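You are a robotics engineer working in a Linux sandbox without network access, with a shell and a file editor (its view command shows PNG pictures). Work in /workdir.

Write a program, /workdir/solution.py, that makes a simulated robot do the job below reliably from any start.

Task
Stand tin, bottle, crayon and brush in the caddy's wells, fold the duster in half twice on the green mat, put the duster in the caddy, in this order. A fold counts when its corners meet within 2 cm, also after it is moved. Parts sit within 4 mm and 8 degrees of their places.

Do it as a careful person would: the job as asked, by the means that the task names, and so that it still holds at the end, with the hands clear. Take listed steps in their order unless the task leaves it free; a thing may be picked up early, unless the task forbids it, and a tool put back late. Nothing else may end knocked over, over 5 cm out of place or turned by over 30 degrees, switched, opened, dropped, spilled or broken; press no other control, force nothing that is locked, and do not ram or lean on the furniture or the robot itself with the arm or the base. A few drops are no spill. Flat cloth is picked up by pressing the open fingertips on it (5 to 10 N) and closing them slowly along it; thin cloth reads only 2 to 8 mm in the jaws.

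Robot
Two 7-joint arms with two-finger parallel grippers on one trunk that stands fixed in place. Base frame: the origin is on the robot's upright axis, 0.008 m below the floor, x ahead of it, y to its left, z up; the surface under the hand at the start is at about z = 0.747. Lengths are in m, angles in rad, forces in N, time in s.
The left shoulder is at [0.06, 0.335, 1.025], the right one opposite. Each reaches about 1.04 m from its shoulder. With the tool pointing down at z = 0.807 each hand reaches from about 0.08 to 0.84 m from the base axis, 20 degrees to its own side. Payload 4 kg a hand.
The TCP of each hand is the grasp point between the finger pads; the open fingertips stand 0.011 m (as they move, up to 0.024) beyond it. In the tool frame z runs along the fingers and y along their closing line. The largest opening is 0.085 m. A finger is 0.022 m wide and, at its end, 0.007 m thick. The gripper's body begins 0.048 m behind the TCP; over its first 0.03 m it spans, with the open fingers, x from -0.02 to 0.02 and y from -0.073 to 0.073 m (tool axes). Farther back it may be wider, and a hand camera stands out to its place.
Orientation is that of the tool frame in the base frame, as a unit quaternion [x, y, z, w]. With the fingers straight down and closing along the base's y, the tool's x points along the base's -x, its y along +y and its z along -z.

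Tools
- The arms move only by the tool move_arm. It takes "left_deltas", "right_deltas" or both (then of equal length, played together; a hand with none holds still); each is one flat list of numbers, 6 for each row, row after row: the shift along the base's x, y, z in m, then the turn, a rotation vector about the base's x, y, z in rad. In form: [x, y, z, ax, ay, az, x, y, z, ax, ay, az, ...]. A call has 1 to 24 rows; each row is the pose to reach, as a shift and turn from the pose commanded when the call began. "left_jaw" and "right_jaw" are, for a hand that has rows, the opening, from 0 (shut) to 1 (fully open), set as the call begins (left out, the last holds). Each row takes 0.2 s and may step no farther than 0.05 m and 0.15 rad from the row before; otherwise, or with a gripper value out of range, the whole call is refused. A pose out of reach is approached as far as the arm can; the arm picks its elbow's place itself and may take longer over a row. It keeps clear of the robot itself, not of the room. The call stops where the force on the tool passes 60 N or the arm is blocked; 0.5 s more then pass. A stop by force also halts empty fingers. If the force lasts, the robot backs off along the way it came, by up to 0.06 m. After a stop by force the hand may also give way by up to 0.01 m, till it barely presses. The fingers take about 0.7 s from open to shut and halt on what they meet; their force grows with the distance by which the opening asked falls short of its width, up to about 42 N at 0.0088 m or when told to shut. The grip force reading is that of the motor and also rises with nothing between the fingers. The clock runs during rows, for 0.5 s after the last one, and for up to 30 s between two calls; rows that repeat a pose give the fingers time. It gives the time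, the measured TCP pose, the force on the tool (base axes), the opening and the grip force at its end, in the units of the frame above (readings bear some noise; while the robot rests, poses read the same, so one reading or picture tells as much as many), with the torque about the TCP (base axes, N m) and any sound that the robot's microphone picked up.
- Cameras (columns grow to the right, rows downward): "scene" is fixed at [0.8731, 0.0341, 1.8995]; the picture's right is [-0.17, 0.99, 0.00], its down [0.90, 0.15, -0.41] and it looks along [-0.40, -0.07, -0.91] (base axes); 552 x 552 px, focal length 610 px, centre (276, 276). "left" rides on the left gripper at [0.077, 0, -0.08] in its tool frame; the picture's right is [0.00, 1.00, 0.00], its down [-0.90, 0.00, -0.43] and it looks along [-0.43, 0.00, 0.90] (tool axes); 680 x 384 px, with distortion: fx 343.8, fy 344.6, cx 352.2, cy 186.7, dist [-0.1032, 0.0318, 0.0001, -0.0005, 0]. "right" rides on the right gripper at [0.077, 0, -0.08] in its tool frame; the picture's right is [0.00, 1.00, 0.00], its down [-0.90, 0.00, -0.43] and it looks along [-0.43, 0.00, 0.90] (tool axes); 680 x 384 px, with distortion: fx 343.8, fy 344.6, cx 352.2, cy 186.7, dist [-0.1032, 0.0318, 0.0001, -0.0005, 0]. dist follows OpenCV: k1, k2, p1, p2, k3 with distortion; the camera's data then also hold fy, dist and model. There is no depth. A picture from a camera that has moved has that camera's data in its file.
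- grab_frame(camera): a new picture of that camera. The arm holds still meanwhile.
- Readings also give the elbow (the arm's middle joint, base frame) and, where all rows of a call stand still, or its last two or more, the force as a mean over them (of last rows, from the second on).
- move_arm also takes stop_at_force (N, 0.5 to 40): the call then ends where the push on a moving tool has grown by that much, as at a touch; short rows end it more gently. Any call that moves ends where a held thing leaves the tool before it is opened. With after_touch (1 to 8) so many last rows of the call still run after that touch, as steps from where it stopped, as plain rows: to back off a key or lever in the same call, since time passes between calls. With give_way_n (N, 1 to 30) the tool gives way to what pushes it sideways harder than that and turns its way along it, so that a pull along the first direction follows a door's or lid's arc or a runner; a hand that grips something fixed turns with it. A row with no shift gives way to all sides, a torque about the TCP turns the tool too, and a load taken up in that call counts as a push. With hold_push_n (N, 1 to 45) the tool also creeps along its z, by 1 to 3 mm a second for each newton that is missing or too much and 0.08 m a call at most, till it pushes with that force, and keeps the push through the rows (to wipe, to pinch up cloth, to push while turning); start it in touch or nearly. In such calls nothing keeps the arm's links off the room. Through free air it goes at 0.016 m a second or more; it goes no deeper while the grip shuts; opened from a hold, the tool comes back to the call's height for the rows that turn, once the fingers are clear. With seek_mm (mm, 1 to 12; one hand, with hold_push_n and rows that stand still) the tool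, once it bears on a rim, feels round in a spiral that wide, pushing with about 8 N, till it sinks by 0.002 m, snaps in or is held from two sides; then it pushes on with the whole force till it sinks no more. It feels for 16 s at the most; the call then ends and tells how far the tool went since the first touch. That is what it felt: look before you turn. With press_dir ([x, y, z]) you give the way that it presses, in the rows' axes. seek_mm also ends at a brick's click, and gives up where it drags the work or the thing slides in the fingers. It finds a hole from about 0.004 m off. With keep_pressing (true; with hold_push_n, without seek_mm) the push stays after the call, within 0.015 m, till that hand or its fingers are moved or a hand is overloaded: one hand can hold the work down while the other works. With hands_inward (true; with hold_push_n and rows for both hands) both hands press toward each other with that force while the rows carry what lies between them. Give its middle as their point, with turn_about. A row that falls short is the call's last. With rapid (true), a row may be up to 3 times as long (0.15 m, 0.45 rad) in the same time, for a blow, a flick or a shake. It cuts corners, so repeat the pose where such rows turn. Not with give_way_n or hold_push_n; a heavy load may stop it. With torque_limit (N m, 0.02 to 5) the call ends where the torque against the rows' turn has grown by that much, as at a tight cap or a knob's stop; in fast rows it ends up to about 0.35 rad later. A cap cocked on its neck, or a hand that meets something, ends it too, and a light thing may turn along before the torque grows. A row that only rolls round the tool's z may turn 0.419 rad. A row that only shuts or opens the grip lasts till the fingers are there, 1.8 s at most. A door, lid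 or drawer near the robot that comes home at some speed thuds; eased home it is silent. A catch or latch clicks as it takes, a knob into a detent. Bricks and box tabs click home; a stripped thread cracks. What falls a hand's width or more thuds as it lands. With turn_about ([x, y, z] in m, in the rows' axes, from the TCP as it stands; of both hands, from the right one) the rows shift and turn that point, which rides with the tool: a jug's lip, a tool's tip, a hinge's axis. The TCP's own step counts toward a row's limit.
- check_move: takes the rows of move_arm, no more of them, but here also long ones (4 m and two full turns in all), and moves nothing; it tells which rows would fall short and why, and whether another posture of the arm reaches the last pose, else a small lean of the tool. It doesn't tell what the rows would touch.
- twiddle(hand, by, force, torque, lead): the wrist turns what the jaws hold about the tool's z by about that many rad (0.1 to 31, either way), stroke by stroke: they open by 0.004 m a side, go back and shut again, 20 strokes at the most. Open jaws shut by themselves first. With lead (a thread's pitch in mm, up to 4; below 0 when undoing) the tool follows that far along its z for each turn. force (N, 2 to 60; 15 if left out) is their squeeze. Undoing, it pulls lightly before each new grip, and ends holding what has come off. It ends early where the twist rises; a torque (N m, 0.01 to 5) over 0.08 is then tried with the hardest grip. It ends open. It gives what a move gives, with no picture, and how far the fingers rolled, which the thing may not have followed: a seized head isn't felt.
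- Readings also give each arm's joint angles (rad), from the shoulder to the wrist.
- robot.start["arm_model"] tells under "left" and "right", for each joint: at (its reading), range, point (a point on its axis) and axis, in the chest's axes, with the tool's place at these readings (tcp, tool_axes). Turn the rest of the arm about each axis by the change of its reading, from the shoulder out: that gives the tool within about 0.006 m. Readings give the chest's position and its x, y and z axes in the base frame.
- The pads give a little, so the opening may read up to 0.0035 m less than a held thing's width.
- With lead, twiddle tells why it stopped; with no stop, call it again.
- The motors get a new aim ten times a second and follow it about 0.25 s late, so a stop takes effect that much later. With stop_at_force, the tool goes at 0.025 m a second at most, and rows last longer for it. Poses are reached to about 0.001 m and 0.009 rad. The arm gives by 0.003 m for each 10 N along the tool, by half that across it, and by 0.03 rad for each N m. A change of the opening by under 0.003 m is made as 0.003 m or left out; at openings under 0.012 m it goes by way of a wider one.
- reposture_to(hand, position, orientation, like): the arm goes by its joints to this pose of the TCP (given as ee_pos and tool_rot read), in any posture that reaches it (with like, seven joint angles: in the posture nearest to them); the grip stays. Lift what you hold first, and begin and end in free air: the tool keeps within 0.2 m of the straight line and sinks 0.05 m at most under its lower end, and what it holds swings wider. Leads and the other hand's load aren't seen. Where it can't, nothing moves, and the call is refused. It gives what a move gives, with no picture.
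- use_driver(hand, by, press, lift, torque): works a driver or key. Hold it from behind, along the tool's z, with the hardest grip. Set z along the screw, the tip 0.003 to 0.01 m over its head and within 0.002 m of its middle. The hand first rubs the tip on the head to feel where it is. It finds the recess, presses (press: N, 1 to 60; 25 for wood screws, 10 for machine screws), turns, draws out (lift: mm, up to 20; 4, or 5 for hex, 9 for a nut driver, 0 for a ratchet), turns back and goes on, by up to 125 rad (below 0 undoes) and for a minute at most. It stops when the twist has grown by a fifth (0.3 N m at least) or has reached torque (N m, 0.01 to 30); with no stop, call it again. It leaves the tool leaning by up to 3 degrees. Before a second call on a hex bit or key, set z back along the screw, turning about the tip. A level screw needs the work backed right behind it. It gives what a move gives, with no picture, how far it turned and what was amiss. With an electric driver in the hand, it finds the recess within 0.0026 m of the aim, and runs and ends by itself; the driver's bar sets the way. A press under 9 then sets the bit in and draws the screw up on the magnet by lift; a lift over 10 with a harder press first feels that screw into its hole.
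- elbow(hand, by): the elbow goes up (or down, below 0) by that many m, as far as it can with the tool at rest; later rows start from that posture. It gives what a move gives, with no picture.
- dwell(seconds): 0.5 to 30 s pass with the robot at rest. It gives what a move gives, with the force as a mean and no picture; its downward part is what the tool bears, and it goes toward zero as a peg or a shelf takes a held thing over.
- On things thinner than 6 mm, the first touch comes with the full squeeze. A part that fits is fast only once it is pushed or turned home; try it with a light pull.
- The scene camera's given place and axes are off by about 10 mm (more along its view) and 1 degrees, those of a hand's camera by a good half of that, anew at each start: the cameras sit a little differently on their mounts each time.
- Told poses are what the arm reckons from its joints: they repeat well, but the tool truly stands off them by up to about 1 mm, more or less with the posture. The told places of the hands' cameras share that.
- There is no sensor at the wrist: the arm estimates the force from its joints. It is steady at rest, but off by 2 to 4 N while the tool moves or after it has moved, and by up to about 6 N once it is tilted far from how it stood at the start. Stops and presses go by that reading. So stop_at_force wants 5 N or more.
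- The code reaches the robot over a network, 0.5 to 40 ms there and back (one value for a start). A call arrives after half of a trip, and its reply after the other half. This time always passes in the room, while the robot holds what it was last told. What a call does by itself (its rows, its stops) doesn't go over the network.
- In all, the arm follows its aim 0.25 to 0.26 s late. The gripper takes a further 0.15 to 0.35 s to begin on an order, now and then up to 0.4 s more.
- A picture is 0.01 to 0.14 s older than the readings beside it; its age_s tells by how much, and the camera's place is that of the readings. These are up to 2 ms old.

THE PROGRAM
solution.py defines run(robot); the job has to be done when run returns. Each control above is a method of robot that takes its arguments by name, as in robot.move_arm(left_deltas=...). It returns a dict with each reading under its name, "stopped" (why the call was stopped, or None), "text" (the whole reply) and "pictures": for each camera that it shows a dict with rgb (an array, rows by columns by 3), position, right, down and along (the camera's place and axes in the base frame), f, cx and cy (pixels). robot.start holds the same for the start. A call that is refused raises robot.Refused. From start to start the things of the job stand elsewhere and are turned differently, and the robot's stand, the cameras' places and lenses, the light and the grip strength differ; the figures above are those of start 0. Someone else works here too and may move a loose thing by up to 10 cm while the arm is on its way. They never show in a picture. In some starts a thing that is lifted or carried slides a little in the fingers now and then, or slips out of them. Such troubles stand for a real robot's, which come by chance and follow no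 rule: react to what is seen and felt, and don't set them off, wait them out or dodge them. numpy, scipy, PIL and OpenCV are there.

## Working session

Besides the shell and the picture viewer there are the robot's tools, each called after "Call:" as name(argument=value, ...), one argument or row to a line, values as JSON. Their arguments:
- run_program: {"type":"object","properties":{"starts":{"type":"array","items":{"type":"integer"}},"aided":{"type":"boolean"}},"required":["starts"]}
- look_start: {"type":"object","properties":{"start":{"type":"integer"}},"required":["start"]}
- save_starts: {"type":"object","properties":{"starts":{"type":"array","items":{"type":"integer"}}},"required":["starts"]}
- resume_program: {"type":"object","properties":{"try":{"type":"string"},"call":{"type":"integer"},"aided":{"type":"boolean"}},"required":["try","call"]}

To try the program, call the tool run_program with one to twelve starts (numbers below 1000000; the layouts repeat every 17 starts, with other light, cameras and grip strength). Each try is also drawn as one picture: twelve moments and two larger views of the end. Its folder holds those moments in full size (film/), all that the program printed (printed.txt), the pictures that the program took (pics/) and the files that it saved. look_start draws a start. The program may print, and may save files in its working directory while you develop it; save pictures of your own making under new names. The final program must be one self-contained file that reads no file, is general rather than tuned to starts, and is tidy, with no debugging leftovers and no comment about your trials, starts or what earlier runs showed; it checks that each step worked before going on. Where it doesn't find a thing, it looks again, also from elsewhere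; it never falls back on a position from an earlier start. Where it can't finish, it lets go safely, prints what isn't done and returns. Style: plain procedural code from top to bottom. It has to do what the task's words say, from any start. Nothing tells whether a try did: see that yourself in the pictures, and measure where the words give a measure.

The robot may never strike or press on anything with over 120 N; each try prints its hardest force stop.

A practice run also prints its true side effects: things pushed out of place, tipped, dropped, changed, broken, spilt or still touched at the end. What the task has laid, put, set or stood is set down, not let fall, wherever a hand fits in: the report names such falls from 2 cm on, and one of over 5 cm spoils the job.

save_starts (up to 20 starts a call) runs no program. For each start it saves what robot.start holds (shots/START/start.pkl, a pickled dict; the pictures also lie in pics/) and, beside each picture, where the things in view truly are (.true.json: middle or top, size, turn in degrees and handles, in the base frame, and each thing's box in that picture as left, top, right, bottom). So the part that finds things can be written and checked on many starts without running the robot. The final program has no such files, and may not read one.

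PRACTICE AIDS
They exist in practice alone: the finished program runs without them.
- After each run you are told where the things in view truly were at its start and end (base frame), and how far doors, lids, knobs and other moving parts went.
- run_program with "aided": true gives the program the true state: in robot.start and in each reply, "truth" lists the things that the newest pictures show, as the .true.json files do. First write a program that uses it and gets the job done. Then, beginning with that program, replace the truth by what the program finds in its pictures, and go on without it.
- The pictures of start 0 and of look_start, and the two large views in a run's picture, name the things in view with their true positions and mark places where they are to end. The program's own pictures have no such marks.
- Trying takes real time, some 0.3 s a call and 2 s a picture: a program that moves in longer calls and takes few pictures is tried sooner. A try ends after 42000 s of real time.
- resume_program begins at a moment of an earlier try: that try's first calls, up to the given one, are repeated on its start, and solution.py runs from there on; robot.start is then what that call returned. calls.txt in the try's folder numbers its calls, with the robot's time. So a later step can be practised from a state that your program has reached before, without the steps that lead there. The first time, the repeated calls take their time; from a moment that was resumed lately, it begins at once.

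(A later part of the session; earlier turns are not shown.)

View /workdir/dev/t.png

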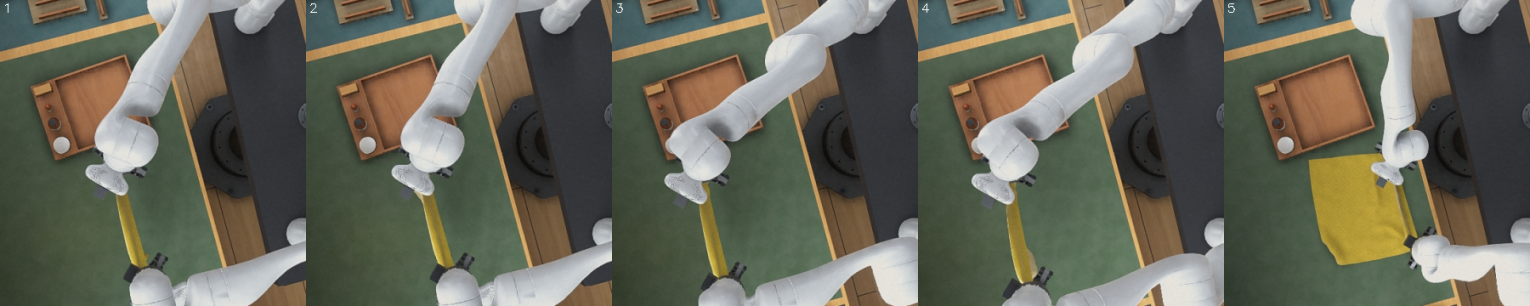

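```bash
cd /workdir; ls dev; wc -l dev/[a-h]_*.py; cat dev/a_motion.py
```

```text
a_motion.py
b_vision.py
c_things.py
cal.pkl
d_stand.py
e1.py
e2.py
e3.py
e_sight.py
f_spread.py
held.pkl
last.sh
m0.png
m1.png
m2.png
meas.py
mk.sh
mont.py
off.py
sub.py
t.png
t1.py
t2.py
t3.py
t4.py
t5.py
t6.py
t7.py
t8.py
tile.py
v.sh
x_dbg.py
y1.py
z_run.py
  265 dev/a_motion.py
  279 dev/b_vision.py
  188 dev/c_things.py
  401 dev/d_stand.py
   89 dev/e_sight.py
   71 dev/f_spread.py
 1293 total
import cv2
import numpy as np
from scipy import ndimage
from scipy.optimize import least_squares
from scipy.spatial.transform import Rotation

HANDS = ("left", "right")
SHOULDER = {"left": np.array([0.06, 0.335, 1.025]), "right": np.array([0.06, -0.335, 1.025])}
SENSE = {"left": -1.0, "right": 1.0}
UP = np.array([0.0, 0.0, 1.0])
JAW = 0.085
UPPER_ARM, FOREARM, WRIST_BACK = 0.4208, 0.3143, 0.3095

TABLE_GUESS = 0.745
MAT_HALF = np.array([0.338, 0.42])
CADDY_HALF = np.array([0.114, 0.147])
CADDY_TOP, WELL_FLOOR, TRAY_FLOOR = 0.026, 0.012, 0.005
TRAY, TRAY_HALF = np.array([0.0, -0.033, 0.0]), 0.108
WELL_ROW = 0.114
SIDE = 0.30

# well: its place along the caddy's row; rim: that well's outline; core: half the rectangle that the
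# profile is swept round; profile: (height, radius, colour of the band that begins there), from the foot up.
THINGS = {
    "tin": dict(well=-0.0797, rim=(0, 0, 0.025), core=(0, 0), profile=[
        (0, 0.0224, "metal"), (0.003, 0.0241, "yellow"), (0.0178, 0.0239, "metal"), (0.0285, 0.0238, "metal")]),
    "bottle": dict(well=-0.0177, rim=(0, 0, 0.018), core=(0, 0), profile=[
        (0, 0.0168, "brown"), (0.0174, 0.0173, "white"), (0.0438, 0.0172, "brown"), (0.052, 0.0166, "brown"),
        (0.062, 0.0075, "brown"), (0.066, 0.010, "black"), (0.078, 0.010, "grey")]),
    "crayon": dict(well=0.0343, rim=(0, 0, 0.010), core=(0, 0), profile=[
        (0, 0.009, "orange"), (0.0169, 0.0093, "white"), (0.0414, 0.0092, "orange"), (0.057, 0.009, "orange"), (0.066, 0.0036, "orange")]),
    "brush": dict(well=0.0903, rim=(0.013, 0.026, 0), core=(0.022, 0.009), profile=[
        (0, 0.0006, "black"), (0.0173, 0.003, "tan"), (0.032, 0.003, "tan")]),
}

S = {}


def unit(v):
    v = np.asarray(v, float)
    return v / (np.linalg.norm(v, axis=-1, keepdims=True) + 1e-12)


def heading(angle):
    return np.array([np.cos(angle), np.sin(angle), 0.0])


def bearing(v):
    return float(np.arctan2(v[1], v[0]))


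def wrap(angle, period=2 * np.pi):
    return (angle + period / 2) % period - period / 2


def turn(vector):
    return Rotation.from_rotvec(vector).as_matrix()


def at_height(point, height):
    return np.array([point[0], point[1], S["table"] + height])


def tool_axes(yaw, lean=0.0, roll=0.0):
    """Tool pointing down with its camera on the side `yaw`; `lean` swings the fingertips to that side."""
    return turn([0, 0, yaw]) @ turn([0, -lean, 0]) @ turn([roll, 0, 0]) @ np.diag([1.0, -1.0, -1.0])


def tip_reach(width):
    """How far the fingertips stand beyond the TCP at this opening."""
    return np.sqrt(0.0575 ** 2 - (width / 2 - 0.0055) ** 2) - 0.033


def tool_pose(hand):
    return np.array(S["now"][hand + "_ee_pos"]), Rotation.from_quat(S["now"][hand + "_tool_rot"]).as_matrix()


def opening(hand):
    return S["now"][hand + "_gripper_width"]


def split_turn(axes):
    """The yaw of the tool and the swing that takes it out of the vertical."""
    swing = np.cross(-UP, axes[:, 2])
    swing = unit(swing) * np.arctan2(np.linalg.norm(swing), -axes[2, 2])
    return bearing(turn(-swing) @ axes[:, 0]), swing


def wrist_yaw(hand):
    """The tool's yaw, counted on through the turns that the last joint has made."""
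    yaw = split_turn(tool_pose(hand)[1])[0]
    joints = S["now"][hand + "_joint angles"]
    rough = bearing(tool_pose(hand)[0] - SHOULDER[hand]) + SENSE[hand] * (joints[6] + 0.25)
    return rough + wrap(yaw - rough)


def is_at(hand, place, axes):
    now, held = tool_pose(hand)
    return np.linalg.norm(now - place) < 0.008 and np.abs(held - axes).max() < 0.05


def waymarks(hand, path):
    """The hand's pose and those of the path as (x, y, z, yaw, swing), the yaw taking the way round that the wrist allows."""
    place, axes = tool_pose(hand)
    marks = [np.r_[place, wrist_yaw(hand), split_turn(axes)[1]]]
    for place, axes in path:
        yaw, swing = split_turn(axes)
        middle = bearing(place - SHOULDER[hand]) + SENSE[hand] * 0.25
        change = wrap(yaw - marks[-1][3])
        marks.append(np.r_[place, marks[-1][3] + change if abs(change) < 0.3 else middle + wrap(yaw - middle), swing])
    return marks


def pose_at(mark):
    return mark[:3], turn(mark[4:]) @ tool_axes(mark[3])


def move(speed=0.2, jaws=None, wait=0, **named):
    """Take each named hand through its list of (position, axes); other names go to move_arm as they are.

    Tells whether the hands got there."""
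    paths = {hand: named.pop(hand) for hand in HANDS if hand in named}
    begin = {hand: tool_pose(hand) for hand in paths}
    keys = {hand: waymarks(hand, path) for hand, path in paths.items()}
    rows = {hand: [] for hand in paths}
    for leg in range(len(next(iter(paths.values())))):
        steps = {hand: keys[hand][leg + 1] - keys[hand][leg] for hand in paths}
        count = max(max(np.linalg.norm(d[:3]) / (0.2 * speed), (abs(d[3]) + np.linalg.norm(d[4:])) / 0.14) for d in steps.values())
        count = max(1, int(np.ceil(count)))
        for hand in paths:
            rows[hand] += [keys[hand][leg] + steps[hand] * i / count for i in range(1, count + 1)]
    for hand in paths:
        rows[hand] += [keys[hand][-1]] * wait
        rows[hand] = [pose_at(mark) for mark in rows[hand]]
    for first in range(0, len(rows[hand]), 24):
        call = dict(named)
        for hand in paths:
            part = rows[hand][first:first + 24]
            call[hand + "_deltas"] = [float(v) for place, axes in part for v in
                                      np.r_[place - begin[hand][0], Rotation.from_matrix(axes @ begin[hand][1].T).as_rotvec()]]
            begin[hand] = part[-1]
            if jaws and hand in jaws:
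                call[hand + "_jaw"] = float(np.clip(jaws[hand] / JAW, 0, 1))
        S["now"] = S["robot"].move_arm(**call)
        trace(paths)  # DBG
        pressing = "hold_push_n" in named
        if S["now"]["stopped"] or not (pressing or all(is_at(hand, *begin[hand]) for hand in paths)):
            [say('  !stop' if S["now"]["stopped"] else '  !short %s' % begin[hand][0].round(3), hand) for hand in paths if not S["now"]["stopped"] or 'as was asked' not in S["now"]["stopped"]]  # DBG
            return False
    return True


def go(hand, place, axes, width=None, **options):
    return move(jaws=None if width is None else {hand: width}, **{hand: [(place, axes)]}, **options)


def shift(hand, by, **options):
    place, axes = tool_pose(hand)
    return go(hand, place + by, axes, **options)


def set_jaw(hand, width, wait=4, **options):
    return shift(hand, 0.0, width=width, wait=wait, **options)


def arm_angles(hand, place, axes):
    """The elbow's bend and the wrist's roll, bend and twist at this tool pose, with the elbow up."""
    to_wrist = place - WRIST_BACK * axes[:, 2] - SHOULDER[hand]
    length, out = np.linalg.norm(to_wrist), bearing(to_wrist)
    elbow = np.arccos(np.clip((length ** 2 - UPPER_ARM ** 2 - FOREARM ** 2) / (2 * UPPER_ARM * FOREARM), -1, 1))
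    slope = np.arcsin(to_wrist[2] / length) - np.arcsin(UPPER_ARM * np.sin(elbow) / length)
    forearm, side = np.cos(slope) * heading(out) + np.sin(slope) * UP, heading(out + np.pi / 2)
    hinge = unit(np.cross(forearm, axes[:, 2]))
    return (elbow, np.arctan2(np.cross(side, hinge) @ forearm, side @ hinge), np.arccos(forearm @ axes[:, 2]),
            np.arctan2(axes[:, 0] @ hinge, axes[:, 0] @ np.cross(axes[:, 2], hinge)))


def in_reach(hand, place, axes):
    """Whether the arm gets there with its elbow bent and its wrist bent down, off the stops."""
    elbow, roll, bend, _ = arm_angles(hand, place, axes)
    return 0.47 < elbow < 2.3 and abs(roll) < 1.7 and 0.25 < bend < 1.8


def outward(hand, place, lean):
    """The swing that leans the fingertips away from this hand's shoulder."""
    return turn(lean * np.cross(heading(bearing(place - SHOULDER[hand])), UP))


def reaching(hand, place, axes):
    """These axes, leaned outward or inward as little as lets the arm reach the place."""
    leaned = [outward(hand, place, lean) @ axes for lean in sorted(np.arange(-8, 18) * 0.05, key=abs)]
    return next((each for each in leaned if in_reach(hand, place, each)), axes)


def viewpoint(hand, target, distance, yaw=None, lean=0.0):
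    """A tool pose from which the hand's camera sees the target clear of the fingers."""
    yaw = bearing(target - SHOULDER[hand]) if yaw is None else yaw
    for more in sorted(np.arange(-6, 18) * 0.05, key=lambda each: abs(each - lean) + (each > 0.84)):
        axes = outward(hand, target, more) @ tool_axes(yaw)
        place = target - axes @ (np.array([0.077, 0, -0.08]) + distance * unit([-0.33, 0, 0.944]))
        place[2] = max(place[2], S["table"] + 0.135)
        if in_reach(hand, place, axes):
            break
    return place, axes


def is_cramped(hand):
    """Whether the arm has drifted into a posture with its elbow down or its wrist bent over."""
    joints = S["now"][hand + "_joint angles"]
    return joints[5] < 0.1 or max(abs(joints[2]), abs(joints[4])) > 1.9


def reposture(hand, place, axes):
    """Go to a pose by the joints, into the posture with the elbow up and the wrist bent down."""
    out = bearing(place - SHOULDER[hand])
    like = [SENSE[hand] * out, 0.8, 0.0, 1.2, 0.0, 1.1, SENSE[hand] * wrap(split_turn(axes)[0] - out) - 0.25]
    try:
        S["now"] = S["robot"].reposture_to(hand=hand, position=place.tolist(), like=like,
                                           orientation=Rotation.from_matrix(axes).as_quat().tolist())
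        say('  !reposture', hand)  # DBG
    except S["robot"].Refused:
        pass


def travel(hand, place, axes, width=None):
    """Take an empty hand to a pose by a way over all that stands on the mat."""
    now, held = tool_pose(hand)
    clear = S["table"] + 0.135
    if now[2] < clear - 0.005:
        go(hand, at_height(now, 0.135), held)
    over = np.array([place[0], place[1], max(place[2], clear)])
    if is_cramped(hand) or not go(hand, over, axes, width, speed=0.24, wait=1) and not S["now"]["stopped"]:
        reposture(hand, over + 0.04 * UP, axes)
        return go(hand, place, axes, width, wait=1)
    return is_at(hand, place, axes) or go(hand, place, axes, wait=1)


def travel_both(poses, width):
    """Take both empty hands to their poses at once, so that neither stands in the other's way."""
    low = {hand: [(at_height(tool_pose(hand)[0], 0.135), tool_pose(hand)[1])] for hand in HANDS if tool_pose(hand)[0][2] < S["table"] + 0.13}
    if low:
        move(**low)
    if any(map(is_cramped, HANDS)) or not move(speed=0.24, jaws={hand: width for hand in HANDS}, wait=1, **{hand: [poses[hand]] for hand in HANDS}):
        park("left")
        for hand in HANDS[::-1]:
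            travel(hand, *poses[hand], width)


def settle(hand, place, axes):
    """Bring the hand to a pose close by as exactly as it reads."""
    for _ in range(3):
        go(hand, place, axes, speed=0.08, wait=2)
        if np.linalg.norm((tool_pose(hand)[0] - place)[:2]) < 0.0004:
            break


def park(hand):
    """Put a hand out of the other's way."""
    place, axes = at_height([0.30, -0.56 * SENSE[hand]], 0.32), tool_axes(0.0)
    if not is_at(hand, place, axes):
        travel(hand, place, axes, JAW)


def other_hand(hand):
    return HANDS[hand == "left"]
```

```bash
cd /workdir; cat dev/e_sight.py dev/f_spread.py dev/x_dbg.py dev/z_run.py dev/y1.py dev/mk.sh dev/v.sh dev/sub.py
```

```text
# ---------------------------------------------------------------- seeing the duster

def choose_workplace():
    """The frame of the square on which the duster is spread: on the mat, clear of the caddy and before the robot."""
    rim = local(S["mat"], placed(S["caddy"], outline(*CADDY_HALF, 0, 0, 0.01)[0]))
    ahead = max(-MAT_HALF[0] + 0.045 + SIDE / 2, local(S["mat"], [0.48, 0.05, 0])[0])
    aside = np.clip(local(S["mat"], [0.5, 0.02, 0])[1], rim[:, 1].max() + 0.06 + SIDE / 2, MAT_HALF[1] - 0.04 - SIDE / 2)
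    S["work"] = np.r_[placed(S["mat"], [ahead, aside, 0])[:2], S["mat"][2]]


def duster_outline(views, centre, half):
    """The duster's outline as points 2 mm apart, anticlockwise, and for each whether the mat shows beside it."""
    grid = level_grid(centre, half, 0.001, 0.001)
    cloth, seen = True, False
    for view in views:
        pixels = project(view, grid)
        shows = sample(unhidden(view), pixels) > 0.99
        cloth, seen = cloth & ((sample(colours(view)["cloth"], pixels) > 0.6) | ~shows), seen | shows
    seen &= (np.abs(local(S["mat"], grid)[..., :2]) < MAT_HALF - 0.004).all(-1)
    patch = largest_patch(cv2.morphologyEx((cloth & seen).astype(np.uint8), cv2.MORPH_OPEN, np.ones((3, 3))))
    if patch.sum() < 800:
        return np.zeros((0, 3)), np.zeros(0, bool)
    column, row = max(cv2.findContours(patch.astype(np.uint8), cv2.RETR_EXTERNAL, cv2.CHAIN_APPROX_NONE)[0], key=len)[:, 0].T
    line = ndimage.gaussian_filter1d(grid[row, column], 1.5, axis=0, mode="wrap")
    run = np.cumsum(np.linalg.norm(line - np.roll(line, 1, 0), axis=1))
    picks = np.searchsorted(run, np.arange(0, run[-1], 0.002))
    return line[picks], cv2.erode(seen.astype(np.uint8), np.ones((5, 5)), borderValue=0)[row, column][picks] > 0


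def fit_line(points):
    """A point on the line through these points, its direction along them and how far they stray from it."""
    middle = points.mean(0)
    along = np.linalg.svd(points - middle, full_matrices=False)[2][0]
    along = along * np.sign(along @ (points[-1] - points[0]))
    return middle, along, np.cross(points - middle, along)[:, 2].std()


def find_corners(views, line, clear):
    """The pointed places of an outline, each with its tip, its two sides and how much it looks like a flat corner (0 to 1)."""
    if len(line) < 50:
        return []
    back, ahead = unit(np.roll(line, 12, 0) - line), unit(np.roll(line, -12, 0) - line)
    angles = np.arctan2(np.cross(ahead, back)[:, 2], (ahead * back).sum(1)) % (2 * np.pi)
    corners = []
    for i in np.flatnonzero((angles < 2.45) & (angles == ndimage.minimum_filter1d(angles, 21, mode="wrap")) & clear):
        arms = [np.take(line, i + way * np.arange(3, min(160, len(line) // 2)), axis=0, mode="wrap") for way in (1, -1)]
        (first, along, stray), (second, other, other_stray) = [fit_line(arm[:17]) for arm in arms]
        angle = np.arctan2(np.cross(along, other)[2], along @ other)
        tip = first + along * np.cross(second - first, other)[2] / max(np.sin(angle), 0.1)
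        blunt = np.linalg.norm(tip - line[i])
        tip = tip if blunt < 0.008 else line[i]
        lengths = [next((0.002 * n for n in range(10, len(arm), 3) if fit_line(arm[:n])[2] > 0.0007 + 0.000012 * n), 0.002 * len(arm)) for arm in arms]
        wedge = tip + np.array([a * along + b * other for a in np.arange(0.005, 0.055, 0.0025) for b in np.arange(0.005, 0.06 - a, 0.0025)])
        shades = [sample(cv2.GaussianBlur(contrast_image(view), (0, 0), 1.0), project(view, wedge)) for view in views
                  if sample(unhidden(view), project(view, wedge)).min() > 0.99]
        uneven = np.mean([np.linalg.norm(shade.std(0)) for shade in shades]) if shades else 3.0
        doubt = ((angle - np.pi / 2) / 0.15) ** 2 + (max(stray, other_stray) / 0.0012) ** 2 + (blunt / 0.008) ** 2 + (uneven / 4) ** 2
        corners.append(dict(tip=tip, index=i, sides=(along, other), lengths=lengths, angle=angle, inward=unit(along + other), rating=1 / (1 + doubt),
                            info=(np.degrees(angle), 1000 * max(stray, other_stray), 1000 * blunt, uneven),  # DBG
                            ))
    return corners


def read_duster(views, centre, half):
    line, clear = duster_outline(views, centre, half)
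    area = np.cross(line, np.roll(line, -1, 0))[:, 2].sum() / 2
    sight = dict(views=views, line=line, clear=clear, area=area, corners=find_corners(views, line, clear))
    sketch(sight, centre, half)  # DBG
    return sight


def see_duster(centre):
    """Look down on the duster from both sides, with both hands empty."""
    for _ in range(3):
        poses = {}
        for hand in HANDS:
            yaw = S["work"][2] - SENSE[hand] * np.pi / 2
            place = at_height(centre, 0.35) + 0.14 * heading(yaw)
            poses[hand] = (place, reaching(hand, place, tool_axes(yaw)))
        travel_both(poses, JAW)
        sight = read_duster([look(hand) for hand in HANDS], centre, 0.36)
        if sight["area"] > 0.008 and np.linalg.norm((sight["line"].mean(0) - centre)[:2]) < 0.13:
            return sight
        if sight["area"] <= 0.008:
            note_duster(survey("left"))
        centre = (sight["line"] if sight["area"] > 0.008 else np.vstack([S["heap"], centre])).mean(0)
    raise RuntimeError("the duster was not found")


# ---------------------------------------------------------------- spreading the duster

def pinch_axes(hand, spot, yaw, later=0.0):
    """Tool axes that put both fingertips on the spot, closing across `yaw`, with wrist room for a `later` turn; or None."""
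    choices = [(abs(lean) + 0.1 * max(abs(twist), abs(twist + later)) + (max(abs(twist), abs(twist + later)) > 2.5), tool_axes(each, lean))
               for each in (yaw, yaw + np.pi) for twist in [wrap(each - bearing(spot - SHOULDER[hand]))] for lean in np.arange(-6, 7) * 0.1
               if all(in_reach(hand, at_height(spot, height), tool_axes(each, lean)) for height in (0.02, 0.135))]
    return min(choices, key=lambda choice: choice[0], default=(0, None))[1]


def pinch(hand, spot, axes, width, thickness=0.002):
    """Press the open fingertips on the cloth, close them along it and lift a little. Tells whether they hold it."""
    go(hand, at_height(spot, 0.03) - tip_reach(width) * axes[:, 2], axes, width, speed=0.15)
    go(hand, at_height(spot, 0.003 + thickness + 0.011 * abs(axes[2, 0])) - tip_reach(width) * axes[:, 2], axes, speed=0.05)
    shift(hand, 0.0, wait=3, hold_push_n=7, press_dir=[0, 0, -1])
    say('   pressed', hand)  # DBG
    set_jaw(hand, 0.0, wait=6, hold_push_n=7, press_dir=[0, 0, -1])
    shift(hand, 0.012 * UP, speed=0.05, wait=1)
    print('   pinched', hand, spot.round(3), opening(hand))  # DBG
    return holds_cloth(hand)


def holds_cloth(hand):
    return 0.0012 < opening(hand) < 0.02


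def release(hands):
    """Open the fingers a little where they are, and lift them off the cloth."""
    move(jaws={hand: 0.035 for hand in hands}, wait=4, **{hand: [tool_pose(hand)] for hand in hands})
    move(speed=0.12, **{hand: [(tool_pose(hand)[0] - 0.03 * tool_pose(hand)[1][:, 2] + 0.03 * UP, tool_pose(hand)[1])] for hand in hands})


def take_corner(hand, corner, aim):
    """Look closely at a corner and pinch it; `aim` is the bearing that it is to point in later. Tells whether the hand has it."""
    spot = corner["tip"] + 0.032 * corner["inward"]
    axes = pinch_axes(hand, spot, bearing(corner["inward"]), wrap(aim - bearing(-corner["inward"])))
    if axes is None or not travel(hand, at_height(spot, 0) - 0.135 * axes[:, 2], axes, 0.07):
        return False
    close = [each for each in read_duster([look(hand)], spot, 0.12)["corners"] if np.linalg.norm(each["tip"] - corner["tip"]) < 0.035]
    if not close:
        return False
    seen = min(close, key=lambda each: np.linalg.norm(each["tip"] - corner["tip"]))
    axes = turn([0, 0, wrap(bearing(seen["inward"]) - bearing(corner["inward"]))]) @ axes
    S["grip"][hand] = split_turn(axes)[0] - bearing(-seen["inward"])
    return pinch(hand, seen["tip"] + 0.032 * seen["inward"], axes, 0.042)


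def holding_pose(hand, point, aim):
    """The tool pose that has the pinched cloth at this point, with its corner pointing in the bearing `aim`."""
    axes = reaching(hand, point + 0.03 * UP, tool_axes(aim + S["grip"][hand]))
    return point - tip_reach(0) * axes[:, 2], axes


def lay_out(ends, aims, direction, length):
    """Lift the cloth till it hangs, and draw it along `direction` down onto the mat so that the hands end at `ends`."""
    run, top = length + 0.1, length + 0.025
    paths = {}
    for hand, end in ends.items():
        place, axes = tool_pose(hand)
        aim = split_turn(axes)[0] - S["grip"][hand]
        start = at_height(end - run * direction, top)
        paths[hand] = [holding_pose(hand, at_height(0.6 * place + 0.4 * start, 0.7 * top), aim), holding_pose(hand, start, aims[hand])]
    if not move(speed=0.15, wait=4, **paths):
        return False
    peek()  # DBG
    drops = [(0.0, top), (0.02, length), (0.10, length - 0.03), (0.1 + 0.5 * length, 0.52 * length), (run - 0.03, 0.03), (run, 0.008)]
    paths = {hand: [holding_pose(hand, at_height(end - (run - gone) * direction, height), aims[hand]) for gone, height in drops[1:]]
             for hand, end in ends.items()}
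    return move(speed=0.12, wait=1, **paths) and all(holds_cloth(hand) for hand in ends)


import pickle, time, sys
PICS = []
NAMES = {'tin': 'wax tin', 'bottle': 'oil bottle', 'crayon': 'filler crayon', 'brush': 'buffing brush'}
np.set_printoptions(suppress=True, linewidth=200)
def keep(view, reply):
    f = sys._getframe(2); tags = []
    while f is not None and len(tags) < 3: tags.append(f.f_code.co_name); f = f.f_back
    PICS.append(dict(view, truth=reply.get('truth'), tag='<'.join(tags), t=S['now']['time'], S={k: (dict(v) if isinstance(v, dict) else v) for k, v in S.items() if k not in ('robot', 'now', 'truth')}))
    for t in reply.get('truth') or []:
        S.setdefault('truth', {})[t['name'] + ('' if 'centre' in t else ' top')] = t
def tr(name, key=None):
    t = S.get('truth', {}).get(NAMES.get(name, name))
    if t is None: return np.nan if key else ''
    return np.array(t[key]) if key else ' '.join(str(t[k]) for k in ('centre', 'yaw', 'tilt', 'own_corners', 'lies_open') if k in t)
def save():
    pickle.dump(PICS, open('pics.pkl', 'wb'))
def say(tag, h):
    n = S['now']
    extra = [l for l in n['text'].split('\n') if not l.startswith(('left_', 'right_', 'time', 'chest', 'left joints', 'right joints'))]
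    print(tag, n['time'], h, n[h + '_ee_pos'], 'F', n[h + '_ft_force'], 'w', n[h + '_gripper_width'], 'gf', n[h + '_gripper_force'], 'q', np.round(n[h + '_joint angles'], 1).tolist(), [e[:150] for e in extra] or '')
_print = print
LOG = open('log.txt', 'w')
def print(*a):
    _print('%3d' % len(PICS), *a, file=LOG, flush=True)

MOVES = open('moves.txt', 'w')
def trace(paths):
    n = S['now']
    for h in paths: _print(len(PICS), n['time'], h, n[h + '_ee_pos'], np.round(n[h + '_joint angles'], 1).tolist(), n[h + '_ft_force'], n[h + '_gripper_width'], file=MOVES, flush=True)

def ortho(views, centre, half, n=360):
    g = level_grid(centre, half, 2 * half / n, 0.001)[:n, :n][::-1, ::-1]
    num = den = 0
    for k, v in enumerate(views):
        px = project(v, g); w = (sample(unhidden(v), px) + 1e-3) * sample(np.ones(v['rgb'].shape[:2]), px) * (1 if k == 0 else 1e-2)
        num = num + sample(v['rgb'], px) * w[..., None]; den = den + w[..., None]
    a = np.ascontiguousarray((num / np.maximum(den, 1e-9)).astype(np.uint8))
    return a, lambda p: (int((centre[1] + half - p[1]) / (2 * half) * n - .5), int((centre[0] + half - p[0]) / (2 * half) * n - .5))
def sketch(s, centre, half):
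    if half > .3 and len(s['line']): centre = (s['line'].max(0) + s['line'].min(0)) / 2; half = max(.13, np.ptp(s['line'], axis=0).max() / 2 + .03)
    a, px = ortho(s['views'], centre, half)
    for p in s['line'][::2]: cv2.circle(a, px(p), 0, (0, 255, 255))
    for c in s['corners']: cv2.circle(a, px(c['tip']), 3, (255, 0, 0)); cv2.putText(a, '%d' % (100 * c['rating']), px(c['tip']), 0, .45, (255, 255, 255))
    oc = tr('duster', 'own_corners')
    if np.ndim(oc):
        for p in oc: cv2.drawMarker(a, px(p), (0, 0, 255), cv2.MARKER_CROSS, 7)
        for c in s['corners']:
            if c['rating'] > .08: print('      corner', c['tip'][:2].round(3), 'r %.2f' % c['rating'], np.round(c['info'], 1), np.round(c['lengths'], 2), 'd %.0f' % (1000 * np.linalg.norm(oc - c['tip'], axis=1).min()))
    print('  duster area %.4f' % s['area'], tr('duster'))
    cv2.putText(a, str(len(PICS)), (3, 14), 0, .5, (255, 255, 255))
    cv2.imwrite('d%03d.png' % len(PICS), a[..., ::-1])
def peek():
    a = look('scene')['rgb']; a = cv2.resize(a[60:500, 80:520], (360, 360), interpolation=cv2.INTER_AREA)
    print('  peek', [opening(h) for h in HANDS], tr('duster'))
    cv2.putText(a, str(len(PICS)), (3, 14), 0, .5, (255, 255, 255)); cv2.imwrite('d%03d.png' % len(PICS), a[..., ::-1])
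def resume(robot, run):
    S.clear(); S.update(pickle.load(open('/workdir/runs/%s/pics.pkl' % run, 'rb'))[-1]['S']); S.update(robot=robot, now=robot.start); S.setdefault('grip', {})


def run(robot):
    S.clear()
    S.update(robot=robot, now=robot.start, table=TABLE_GUESS, poses={},
             mount={camera: np.zeros(6) for camera in HANDS + ("scene",)})
    try:
        learn_bench()
        for name in THINGS:
            stand_thing(name)
        park("right"); look("scene")
    except RuntimeError as e:
        print('FAILED', e); _print('FAILED', e)
    finally:
        save()


def corners_now(tag):
    peek(); c = tr('duster', 'own_corners')
    print(tag, 'sides', np.linalg.norm(c - np.roll(c, -1, 0), axis=1).round(3))
def run(robot):
    resume(robot, '013_start10')
    try:
        W = S["work"]; u = heading(W[2])
        base = {h: tool_pose(h) for h in HANDS}
        aims = {"left": W[2] + 0.75 * np.pi, "right": W[2] - 0.75 * np.pi}
        def path(pts, **k):
            return move(**{h: [holding_pose(h, at_height(base[h][0] + a * u, z), aims[h]) for a, z in pts] for h in HANDS}, **k)
        def shake(rows):
            d = [float(v) for a, z in rows + [(0, 0)] * 8 for v in np.r_[a * u + z * UP, 0, 0, 0]]
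            t = S["now"]["time"]
            S["now"] = robot.move_arm(left_deltas=d, right_deltas=d, rapid=True); say('shake %.1f of %.1f' % (S["now"]["time"] - t, len(d) / 30 + .5), 'left')
        L = 0.27
        path([(0.1, 0.2), (0.2, 0.33), (0.15, 0.33)], speed=0.15, wait=6); corners_now('hang')
        shake([(0.05, 0), (-0.05, 0)] * 3); corners_now('small shake')
        shake([(0.074, 0), (-0.074, 0)] * 4); corners_now('big shake')
        shake([(0, 0.14), (0, 0)] * 4); corners_now('vertical shake')
        path([(0.36, L + 0.03)], speed=0.15, wait=3)
        path([(0.26, L - 0.015), (0.18, L - 0.06), (0.03, 0.03), (0, 0.008)], speed=0.12, wait=1); corners_now('shallow')
    except RuntimeError as e:
        print('FAILED', e); _print('FAILED', e)
    finally:
        save()
#!/bin/bash
cd /workdir; cat dev/[a-h]_*.py dev/x_dbg.py ${1:-dev/z_run.py} > solution.py; python3 -m py_compile solution.py; date
#!/bin/bash
# v.sh [run] [ncols] [scale] [first] [last]
cd /workdir; R=${1:-$(ls -d runs/* | tail -1)}; [ -d "$R" ] || R=runs/$R; python3 - "$R" ${2:-4} ${3:-1} ${4:-0} ${5:-9999} <<'P'
import sys,glob,cv2,numpy as np
R,nc,sc,a,b=sys.argv[1],int(sys.argv[2]),float(sys.argv[3]),int(sys.argv[4]),int(sys.argv[5])
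ims=[cv2.imread(f) for f in sorted(glob.glob(R+'/d[0-9]*.png')) if a<=int(f.split('/d')[-1][:3])<=b]
ims+=[np.zeros_like(ims[0])]*(-len(ims)%nc)
o=np.vstack([np.hstack(ims[i:i+nc]) for i in range(0,len(ims),nc)]);cv2.imwrite('dev/t.png',cv2.resize(o,None,fx=sc,fy=sc,interpolation=cv2.INTER_AREA))
P
def sub(f,a,b):
    f='/workdir/dev/'+f;s=open(f).read(); assert s.count(a)==1,(f,a[:60],s.count(a)); open(f,'w').write(s.replace(a,b))
def redef(f,name,b):
    import re
    f='/workdir/dev/'+f;s=open(f).read();m=re.search(r'^def %s\(.*?(?=\n\n\n|\n*\Z)'%name,s,re.S|re.M);assert m,name
    t=s[:m.start()]+b.strip('\n')+s[m.end():] if b else s[:m.start()]+s[m.end():].lstrip('\n')
    open(f,'w').write(t)
```

```bash
cd /workdir; cat dev/b_vision.py
```

```text
# ---------------------------------------------------------------- pictures

def look(camera):
    """A new picture, with the pose of the hand that took it."""
    reply = S["robot"].grab_frame(camera=camera)
    view = dict(reply["pictures"][camera], camera=camera)
    view["hands"] = {hand: tool_pose(hand) + (opening(hand),) for hand in HANDS}
    keep(view, reply)  # DBG
    return view


def camera_pose(view):
    """The camera's place and axes (as rows), corrected for how it sits on its mount."""
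    mount = S["mount"][view["camera"]]
    axes = np.array([view["right"], view["down"], view["along"]])
    return view["position"] + mount[:3] @ axes, turn(mount[3:]).T @ axes


def lens(view):
    matrix = np.array([[view["f"], 0, view["cx"] - 0.5], [0, view.get("fy", view["f"]), view["cy"] - 0.5], [0, 0, 1]])
    return matrix, np.array(view.get("dist", np.zeros(5)), float)


def project(view, points):
    place, axes = camera_pose(view)
    matrix, (k1, k2, p1, p2, k3) = lens(view)
    local = (np.asarray(points) - place) @ axes.T
    depth = np.maximum(local[..., 2], 0.005)
    x, y = np.clip(local[..., 0] / depth, -3, 3), np.clip(local[..., 1] / depth, -3, 3)
    r = x * x + y * y
    bulge = 1 + r * (k1 + r * (k2 + r * k3))
    return np.stack([matrix[0, 2] + matrix[0, 0] * (x * bulge + 2 * p1 * x * y + p2 * (r + 2 * x * x)),
                     matrix[1, 2] + matrix[1, 1] * (y * bulge + 2 * p2 * x * y + p1 * (r + 2 * y * y))], -1)


def sample(image, pixels):
    """The image's values at these pixels, zero outside it."""
    grid = np.asarray(pixels, np.float32)
    flat = grid.reshape(-1, 2)
    padded = np.pad(flat, ((0, -len(flat) % 1024), (0, 0))).reshape(-1, 1024, 2)
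    values = cv2.remap(np.asarray(image, np.float32), padded, None, cv2.INTER_LINEAR)
    return values.reshape((-1,) + image.shape[2:])[:len(flat)].reshape(grid.shape[:-1] + image.shape[2:])


def finger_parts(width):
    """The gripper as convex pieces, in tool axes."""
    tip, inner = tip_reach(width), width / 2
    levels = [(0.011, inner, inner + 0.008, tip), (0.011, inner, inner + 0.016, tip - 0.016), (0.012, inner, inner + 0.018, tip - 0.036)]
    links = [(0.015, inner, inner + 0.034, tip - 0.036), (0.02, inner, inner + 0.036, tip - 0.045), (0.02, 0.0, 0.073, -0.07), (0.02, 0.0, 0.073, -0.08)]
    return [np.array([[sx * x, side * y, z] for x, y0, y1, z in part for sx in (-1, 1) for y in (y0, y1)])
            for side in (-1, 1) for part in (levels, links)]


def unhidden(view):
    """1 where no gripper stands in the way in this picture."""
    if "unhidden" not in view:
        hidden = np.zeros(view["rgb"].shape[:2], np.uint8)
        for hand, (place, axes, width) in view["hands"].items():
            parts = finger_parts(width)
            if hand != view["camera"]:
                parts += [np.array([[x, y, z] for x in (-0.045, 0.095) for y in (-0.05, 0.05) for z in (-0.07, -0.36)])]
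            for part in parts:
                points = place + part @ axes.T
                if hand == view["camera"] or ((points - view["position"]) @ view["along"]).min() > 0.02:
                    cv2.fillConvexPoly(hidden, cv2.convexHull(project(view, points).astype(np.int32)), 1)
        view["unhidden"] = 1.0 - cv2.dilate(hidden, np.ones((9, 9))).astype(np.float32)
    return view["unhidden"]


def colours(view):
    """Masks of the colours that the mat and the things of the job have."""
    if "colours" not in view:
        rgb = cv2.GaussianBlur(view["rgb"].astype(np.float32) / 255, (0, 0), 0.7)
        hue, sat, value = cv2.split(cv2.cvtColor(rgb, cv2.COLOR_RGB2HSV))
        hue = np.where(hue > 330, hue - 360, hue)
        green = (hue > 80) & (hue < 168) & (sat > 0.1)
        level = np.median(value[green]) if green.sum() > 2000 else 0.5
        view["colours"] = {
            "green": green & (value > 0.3 * level),
            "yellow": (hue > 41) & (hue < 72) & ((sat > 0.45) | (sat > 0.15) & (value > 1.3 * level)),
            "cloth": (hue > 38) & (hue < 70) & (sat > 0.15),
            "tan": np.where(value < 0.97, (hue > 29) & (hue < 46), (hue > 35) & (hue < 58)) & (sat > 0.28) & (value > 0.9 * level),
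            "caddy": (hue > 10) & (hue < 33) & (sat > 0.25),
            "brown": (hue > 2) & (hue < 36) & (sat > 0.3) & (value < 1.2 * level),
            "orange": (hue > 5) & (hue < 28) & (sat > 0.35) & (value > 0.85 * level),
            "white": (sat < 0.22) & (value > 1.15 * level) & ~(green & (value < 1.5 * level)) | (sat < 0.1) & (value > 0.9 * level),
            "grey": (sat < 0.35) & ~green,
            "black": (value < 0.9 * level) & (sat < 0.42) & ~green | (value < 0.35 * level)}
        view["colours"]["metal"] = view["colours"]["white"] | view["colours"]["grey"] & (value > 0.8 * level)
    return view["colours"]


def level_grid(centre, half, step, height):
    """A square of points at this height over the mat; rows run along x, columns along y."""
    offsets = np.arange(-half, half, step)
    x, y = np.meshgrid(centre[0] + offsets, centre[1] + offsets, indexing="ij")
    return np.stack([x, y, np.full_like(x, S["table"] + height)], -1)


def colour_map(views, colour, grid):
    """For each grid point, the share of the views that show it in this colour, and whether any shows it."""
    hits, seen = 0.0, 0.0
    for view in views:
        pixels = project(view, grid)
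        hits = hits + sample(colours(view)[colour] * unhidden(view), pixels)
        seen = seen + sample(unhidden(view), pixels)
    return hits / np.maximum(seen, 0.5), seen > 0.5


def largest_patch(mask):
    labels, count = ndimage.label(mask)
    return labels == 1 + np.argmax(np.bincount(labels.ravel())[1:]) if count else np.zeros(mask.shape, bool)


def local(frame, points):
    """Base points in a level frame (x, y, yaw) that lies on the mat."""
    return (np.asarray(points) - at_height(frame, 0)) @ turn([0, 0, frame[2]])


def placed(frame, points):
    """Points of a level frame (x, y, yaw) in the base frame."""
    return at_height(frame, 0) + np.asarray(points, float) @ turn([0, 0, frame[2]]).T


def find_edges(image, pixels, normals, reach, falling=False):
    """The clearest colour step within `reach` pixels along each normal, and its size."""
    offsets = np.arange(-reach - 1.5, reach + 1.51, 0.5)
    across = normals[:, None] * offsets[:, None]
    along = normals[:, None, ::-1] * [1, -1]
    profile = sum(sample(image, pixels[:, None] + across + k * along) for k in (-1, 0, 1)) / 3
    steps = profile[:, :-4] - profile[:, 4:]
    steps = steps if falling else np.linalg.norm(steps, axis=-1)
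    offsets = offsets[2:-2]
    peaks = (steps[:, 1:-1] >= steps[:, :-2]) & (steps[:, 1:-1] >= steps[:, 2:])
    liking = np.sqrt(np.maximum(steps[:, 1:-1], 0)) * peaks * np.exp(-0.5 * (offsets[1:-1] / reach) ** 2)
    best, each = 1 + liking.argmax(1), np.arange(len(pixels))
    before, size, after = steps[each, best - 1], steps[each, best], steps[each, best + 1]
    fine = np.clip(0.25 * (after - before) / np.maximum(2 * size - before - after, 1e-3), -0.25, 0.25)
    return pixels + normals * (offsets[best] + fine)[:, None], size * (liking.max(1) > 0)


def picture_normals(view, points, tangents):
    """Where the points fall in the picture, and the direction to the right of their tangents there."""
    pixels = project(view, points)
    return pixels, unit(project(view, points + 0.0005 * tangents) - pixels)[:, ::-1] * [-1, 1]


# ---------------------------------------------------------------- mat, caddy and cameras

def outline(half_x, half_y, radius, z, spacing):
    """Points and tangents anticlockwise round a rectangle whose corners are rounded with this radius."""
    points, tangents = [], []
    for quarter, (sx, sy) in enumerate([(1, 1), (-1, 1), (-1, -1), (1, -1)]):
        corner = np.array([sx * half_x, sy * half_y, z])
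        count = int(np.ceil(radius * np.pi / 2 / spacing))
        for angle in (quarter + (np.arange(count) + 0.5) / max(count, 1)) * np.pi / 2:
            points.append(corner + radius * heading(angle))
            tangents.append(heading(angle + np.pi / 2))
        length = 2 * (half_y if quarter % 2 else half_x)
        count = int(length / spacing)
        for part in (np.arange(count) + 0.5) / max(count, 1):
            tangents.append(heading((quarter + 2) * np.pi / 2))
            points.append(corner + radius * heading((quarter + 1) * np.pi / 2) + part * length * tangents[-1])
    return np.array(points), np.array(tangents)


def caddy_edges():
    """The edges of the caddy's top face, each with the face on the left of its tangent."""
    points, tangents = outline(*CADDY_HALF, 0, CADDY_TOP, 0.008)
    holes = [(TRAY, outline(TRAY_HALF, TRAY_HALF, 0, CADDY_TOP, 0.008))]
    holes += [([thing["well"], WELL_ROW, 0], outline(*thing["rim"], CADDY_TOP, 0.003)) for thing in THINGS.values()]
    return (np.vstack([points] + [rim[0] + centre for centre, rim in holes]),
            np.vstack([tangents] + [-rim[1] for _, rim in holes]))


def match_caddy(view, frame, search):
    """The caddy's edges in this picture, sought up to `search` pixels from where the frame puts them."""
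    points, tangents = caddy_edges()
    pixels, normals = picture_normals(view, placed(frame, points), tangents @ turn([0, 0, frame[2]]).T)
    red = view["rgb"][..., 0].astype(np.float32)
    soft = cv2.GaussianBlur(red, (0, 0), 1.2)
    slopes = np.dstack(np.gradient(soft)[::-1]) * unhidden(view)[..., None]
    arms = pixels - np.median(pixels, 0)
    steps = np.arange(-search, search + 1, 2.0)
    shifts = np.stack(np.meshgrid(steps, steps), -1).reshape(-1, 1, 2)
    warps = [(0, 0)] if search < 15 else [(grow, twist) for grow in (-0.06, -0.03, 0, 0.03, 0.06) for twist in (-0.015, 0.015)]
    best = -1.0
    for grow, twist in warps:
        warped = pixels + grow * arms + twist * arms[:, ::-1] * [-1, 1]
        scores = np.clip(-(sample(slopes, warped[::2] + shifts) * normals[::2]).sum(-1), 0, 6).sum(1)
        if scores.max() > best:
            best, guess = scores.max(), warped + shifts[scores.argmax()]
    x, y = np.clip(arms / 200, -3, 3).T
    one, zero = np.ones_like(x), np.zeros_like(x)
    flow = np.array([[one, zero, x, y, zero, zero, x * x, x * y], [zero, one, zero, zero, x, y, x * y, y * y]]).transpose(2, 0, 1)
    lever = (normals[:, :, None] * flow).sum(1)
    for reach in (5, 3, 2, 2):
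        seen = (sample(unhidden(view), guess + 4 * normals) > 0.99) & (sample(unhidden(view), guess - 4 * normals) > 0.99)
        found, size = find_edges(red, guess, normals, reach, falling=True)
        errors = ((found - guess) * normals).sum(1)
        weights = seen * (size > 7) / (1 + (3 * errors / reach) ** 2)
        guess = guess + flow @ np.linalg.solve(lever.T @ (weights[:, None] * lever) + 0.1 * np.eye(8), lever.T @ (weights * errors))
    good = seen & (size > 7) & (np.abs(errors) < 1.0)
    return dict(view=view, points=points[good], pixels=found[good], normals=normals[good], share=good.sum() / max(seen.sum(), 60))


def edge_errors(matches, frame):
    return np.concatenate([((project(m["view"], placed(frame, m["points"])) - m["pixels"]) * m["normals"]).sum(1) for m in matches])


def fit_caddy(view, frame, search):
    """The caddy's frame from its edges in this picture, and the share of them that was found."""
    match = match_caddy(view, frame, search)
    if len(match["points"]) > 20:
        frame = least_squares(lambda f: edge_errors([match], f), frame, loss="soft_l1", x_scale=0.005).x
    return frame, match["share"]


def calibrate(views, frame, felt=None):
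    """Work out the cameras' mounts, the mat's height (unless it was felt) and the caddy's frame from these pictures of the caddy."""
    cameras = sorted({view["camera"] for view in views})

    def misfit(values, matches):
        S["table"] = felt or values[3]
        S["mount"].update(zip(cameras, values[4:].reshape(-1, 6)))
        return np.r_[edge_errors(matches, values), values[4:] / np.tile(np.repeat([0.005, 0.009], 3), len(cameras)) * 2]

    values = np.concatenate([frame, [S["table"]]] + [S["mount"][camera] for camera in cameras])
    for search in (36, 16, 4):
        matches = [match for match in (match_caddy(view, values, search) for view in views) if match["share"] > 0.6]
        if len(matches) < 3:
            return None
        values = least_squares(misfit, values, args=(matches,), loss="soft_l1", f_scale=2.0, x_scale=0.005).x
        spread = np.median(np.abs(misfit(values, matches)))
    return values[:3] if spread < 0.6 and len(matches) >= len(views) - 1 else None


def rough_caddy(views):
    """The caddy's frame, but for a half turn, as that of a patch of its colour and size with green round it."""
    grid = level_grid(S["mat"], 0.6, 0.004, 0.02)
    on_mat = (np.abs(local(S["mat"], grid)[..., :2]) < MAT_HALF + 0.01).all(-1)
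    wood = (colour_map(views, "caddy", grid)[0] * on_mat - colour_map(views, "green", grid)[0]).astype(np.float32)
    best = (0.0, None)
    for yaw in np.radians(np.arange(0, 180, 2)):
        out = (np.abs(local([0, 0, yaw], level_grid([0, 0], 0.22, 0.004, 0))[..., :2]) - CADDY_HALF).max(-1)
        pattern = (out < 0) * (0.3 + (out > -0.02)) - (out > 0.004) * (out < 0.024)
        scores = cv2.filter2D(wood, -1, (pattern / np.abs(pattern).sum()).astype(np.float32), borderType=cv2.BORDER_CONSTANT)
        if scores.max() > max(best[0], 0.3):
            best = (scores.max(), np.r_[grid.reshape(-1, 3)[scores.argmax(), :2], yaw])
    return best[1]


def find_caddy(view):
    """The caddy's frame from a picture that shows it whole, or None."""
    rough = rough_caddy([view])
    if rough is None:
        return None
    frame, share = max((fit_caddy(view, rough + [0, 0, half_turn], 20) for half_turn in (0, np.pi)), key=lambda fit: fit[1])
    return frame if share > 0.5 else None


def find_mat(views):
    """The mat's frame, from its near and its left edge: x points away from the robot."""
    grid = level_grid([0.6, 0.0], 0.9, 0.004, 0.0)
    share, seen = colour_map(views, "green", grid)
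    patch = ndimage.binary_fill_holes(largest_patch(ndimage.binary_opening(share > 0.4, np.ones((4, 4)))))
    if patch.sum() < 10000:
        return None
    border = grid[patch & ndimage.binary_dilation(seen & ~patch)]

    def straightness(yaw):
        return sum((np.histogram(line, np.arange(-1.3, 1.3, 0.008))[0] ** 2.0).sum() for line in local([0, 0, yaw], border).T[:2])

    yaw = max(np.radians(np.arange(-44.75, 45, 0.5)), key=straightness)
    spread = local([0, 0, yaw], grid[patch])
    middle = placed([0, 0, yaw], [np.percentile(spread[:, 0], 0.2) + MAT_HALF[0], np.percentile(spread[:, 1], 99.8) - MAT_HALF[1], 0])
    return np.array([middle[0], middle[1], yaw])
```

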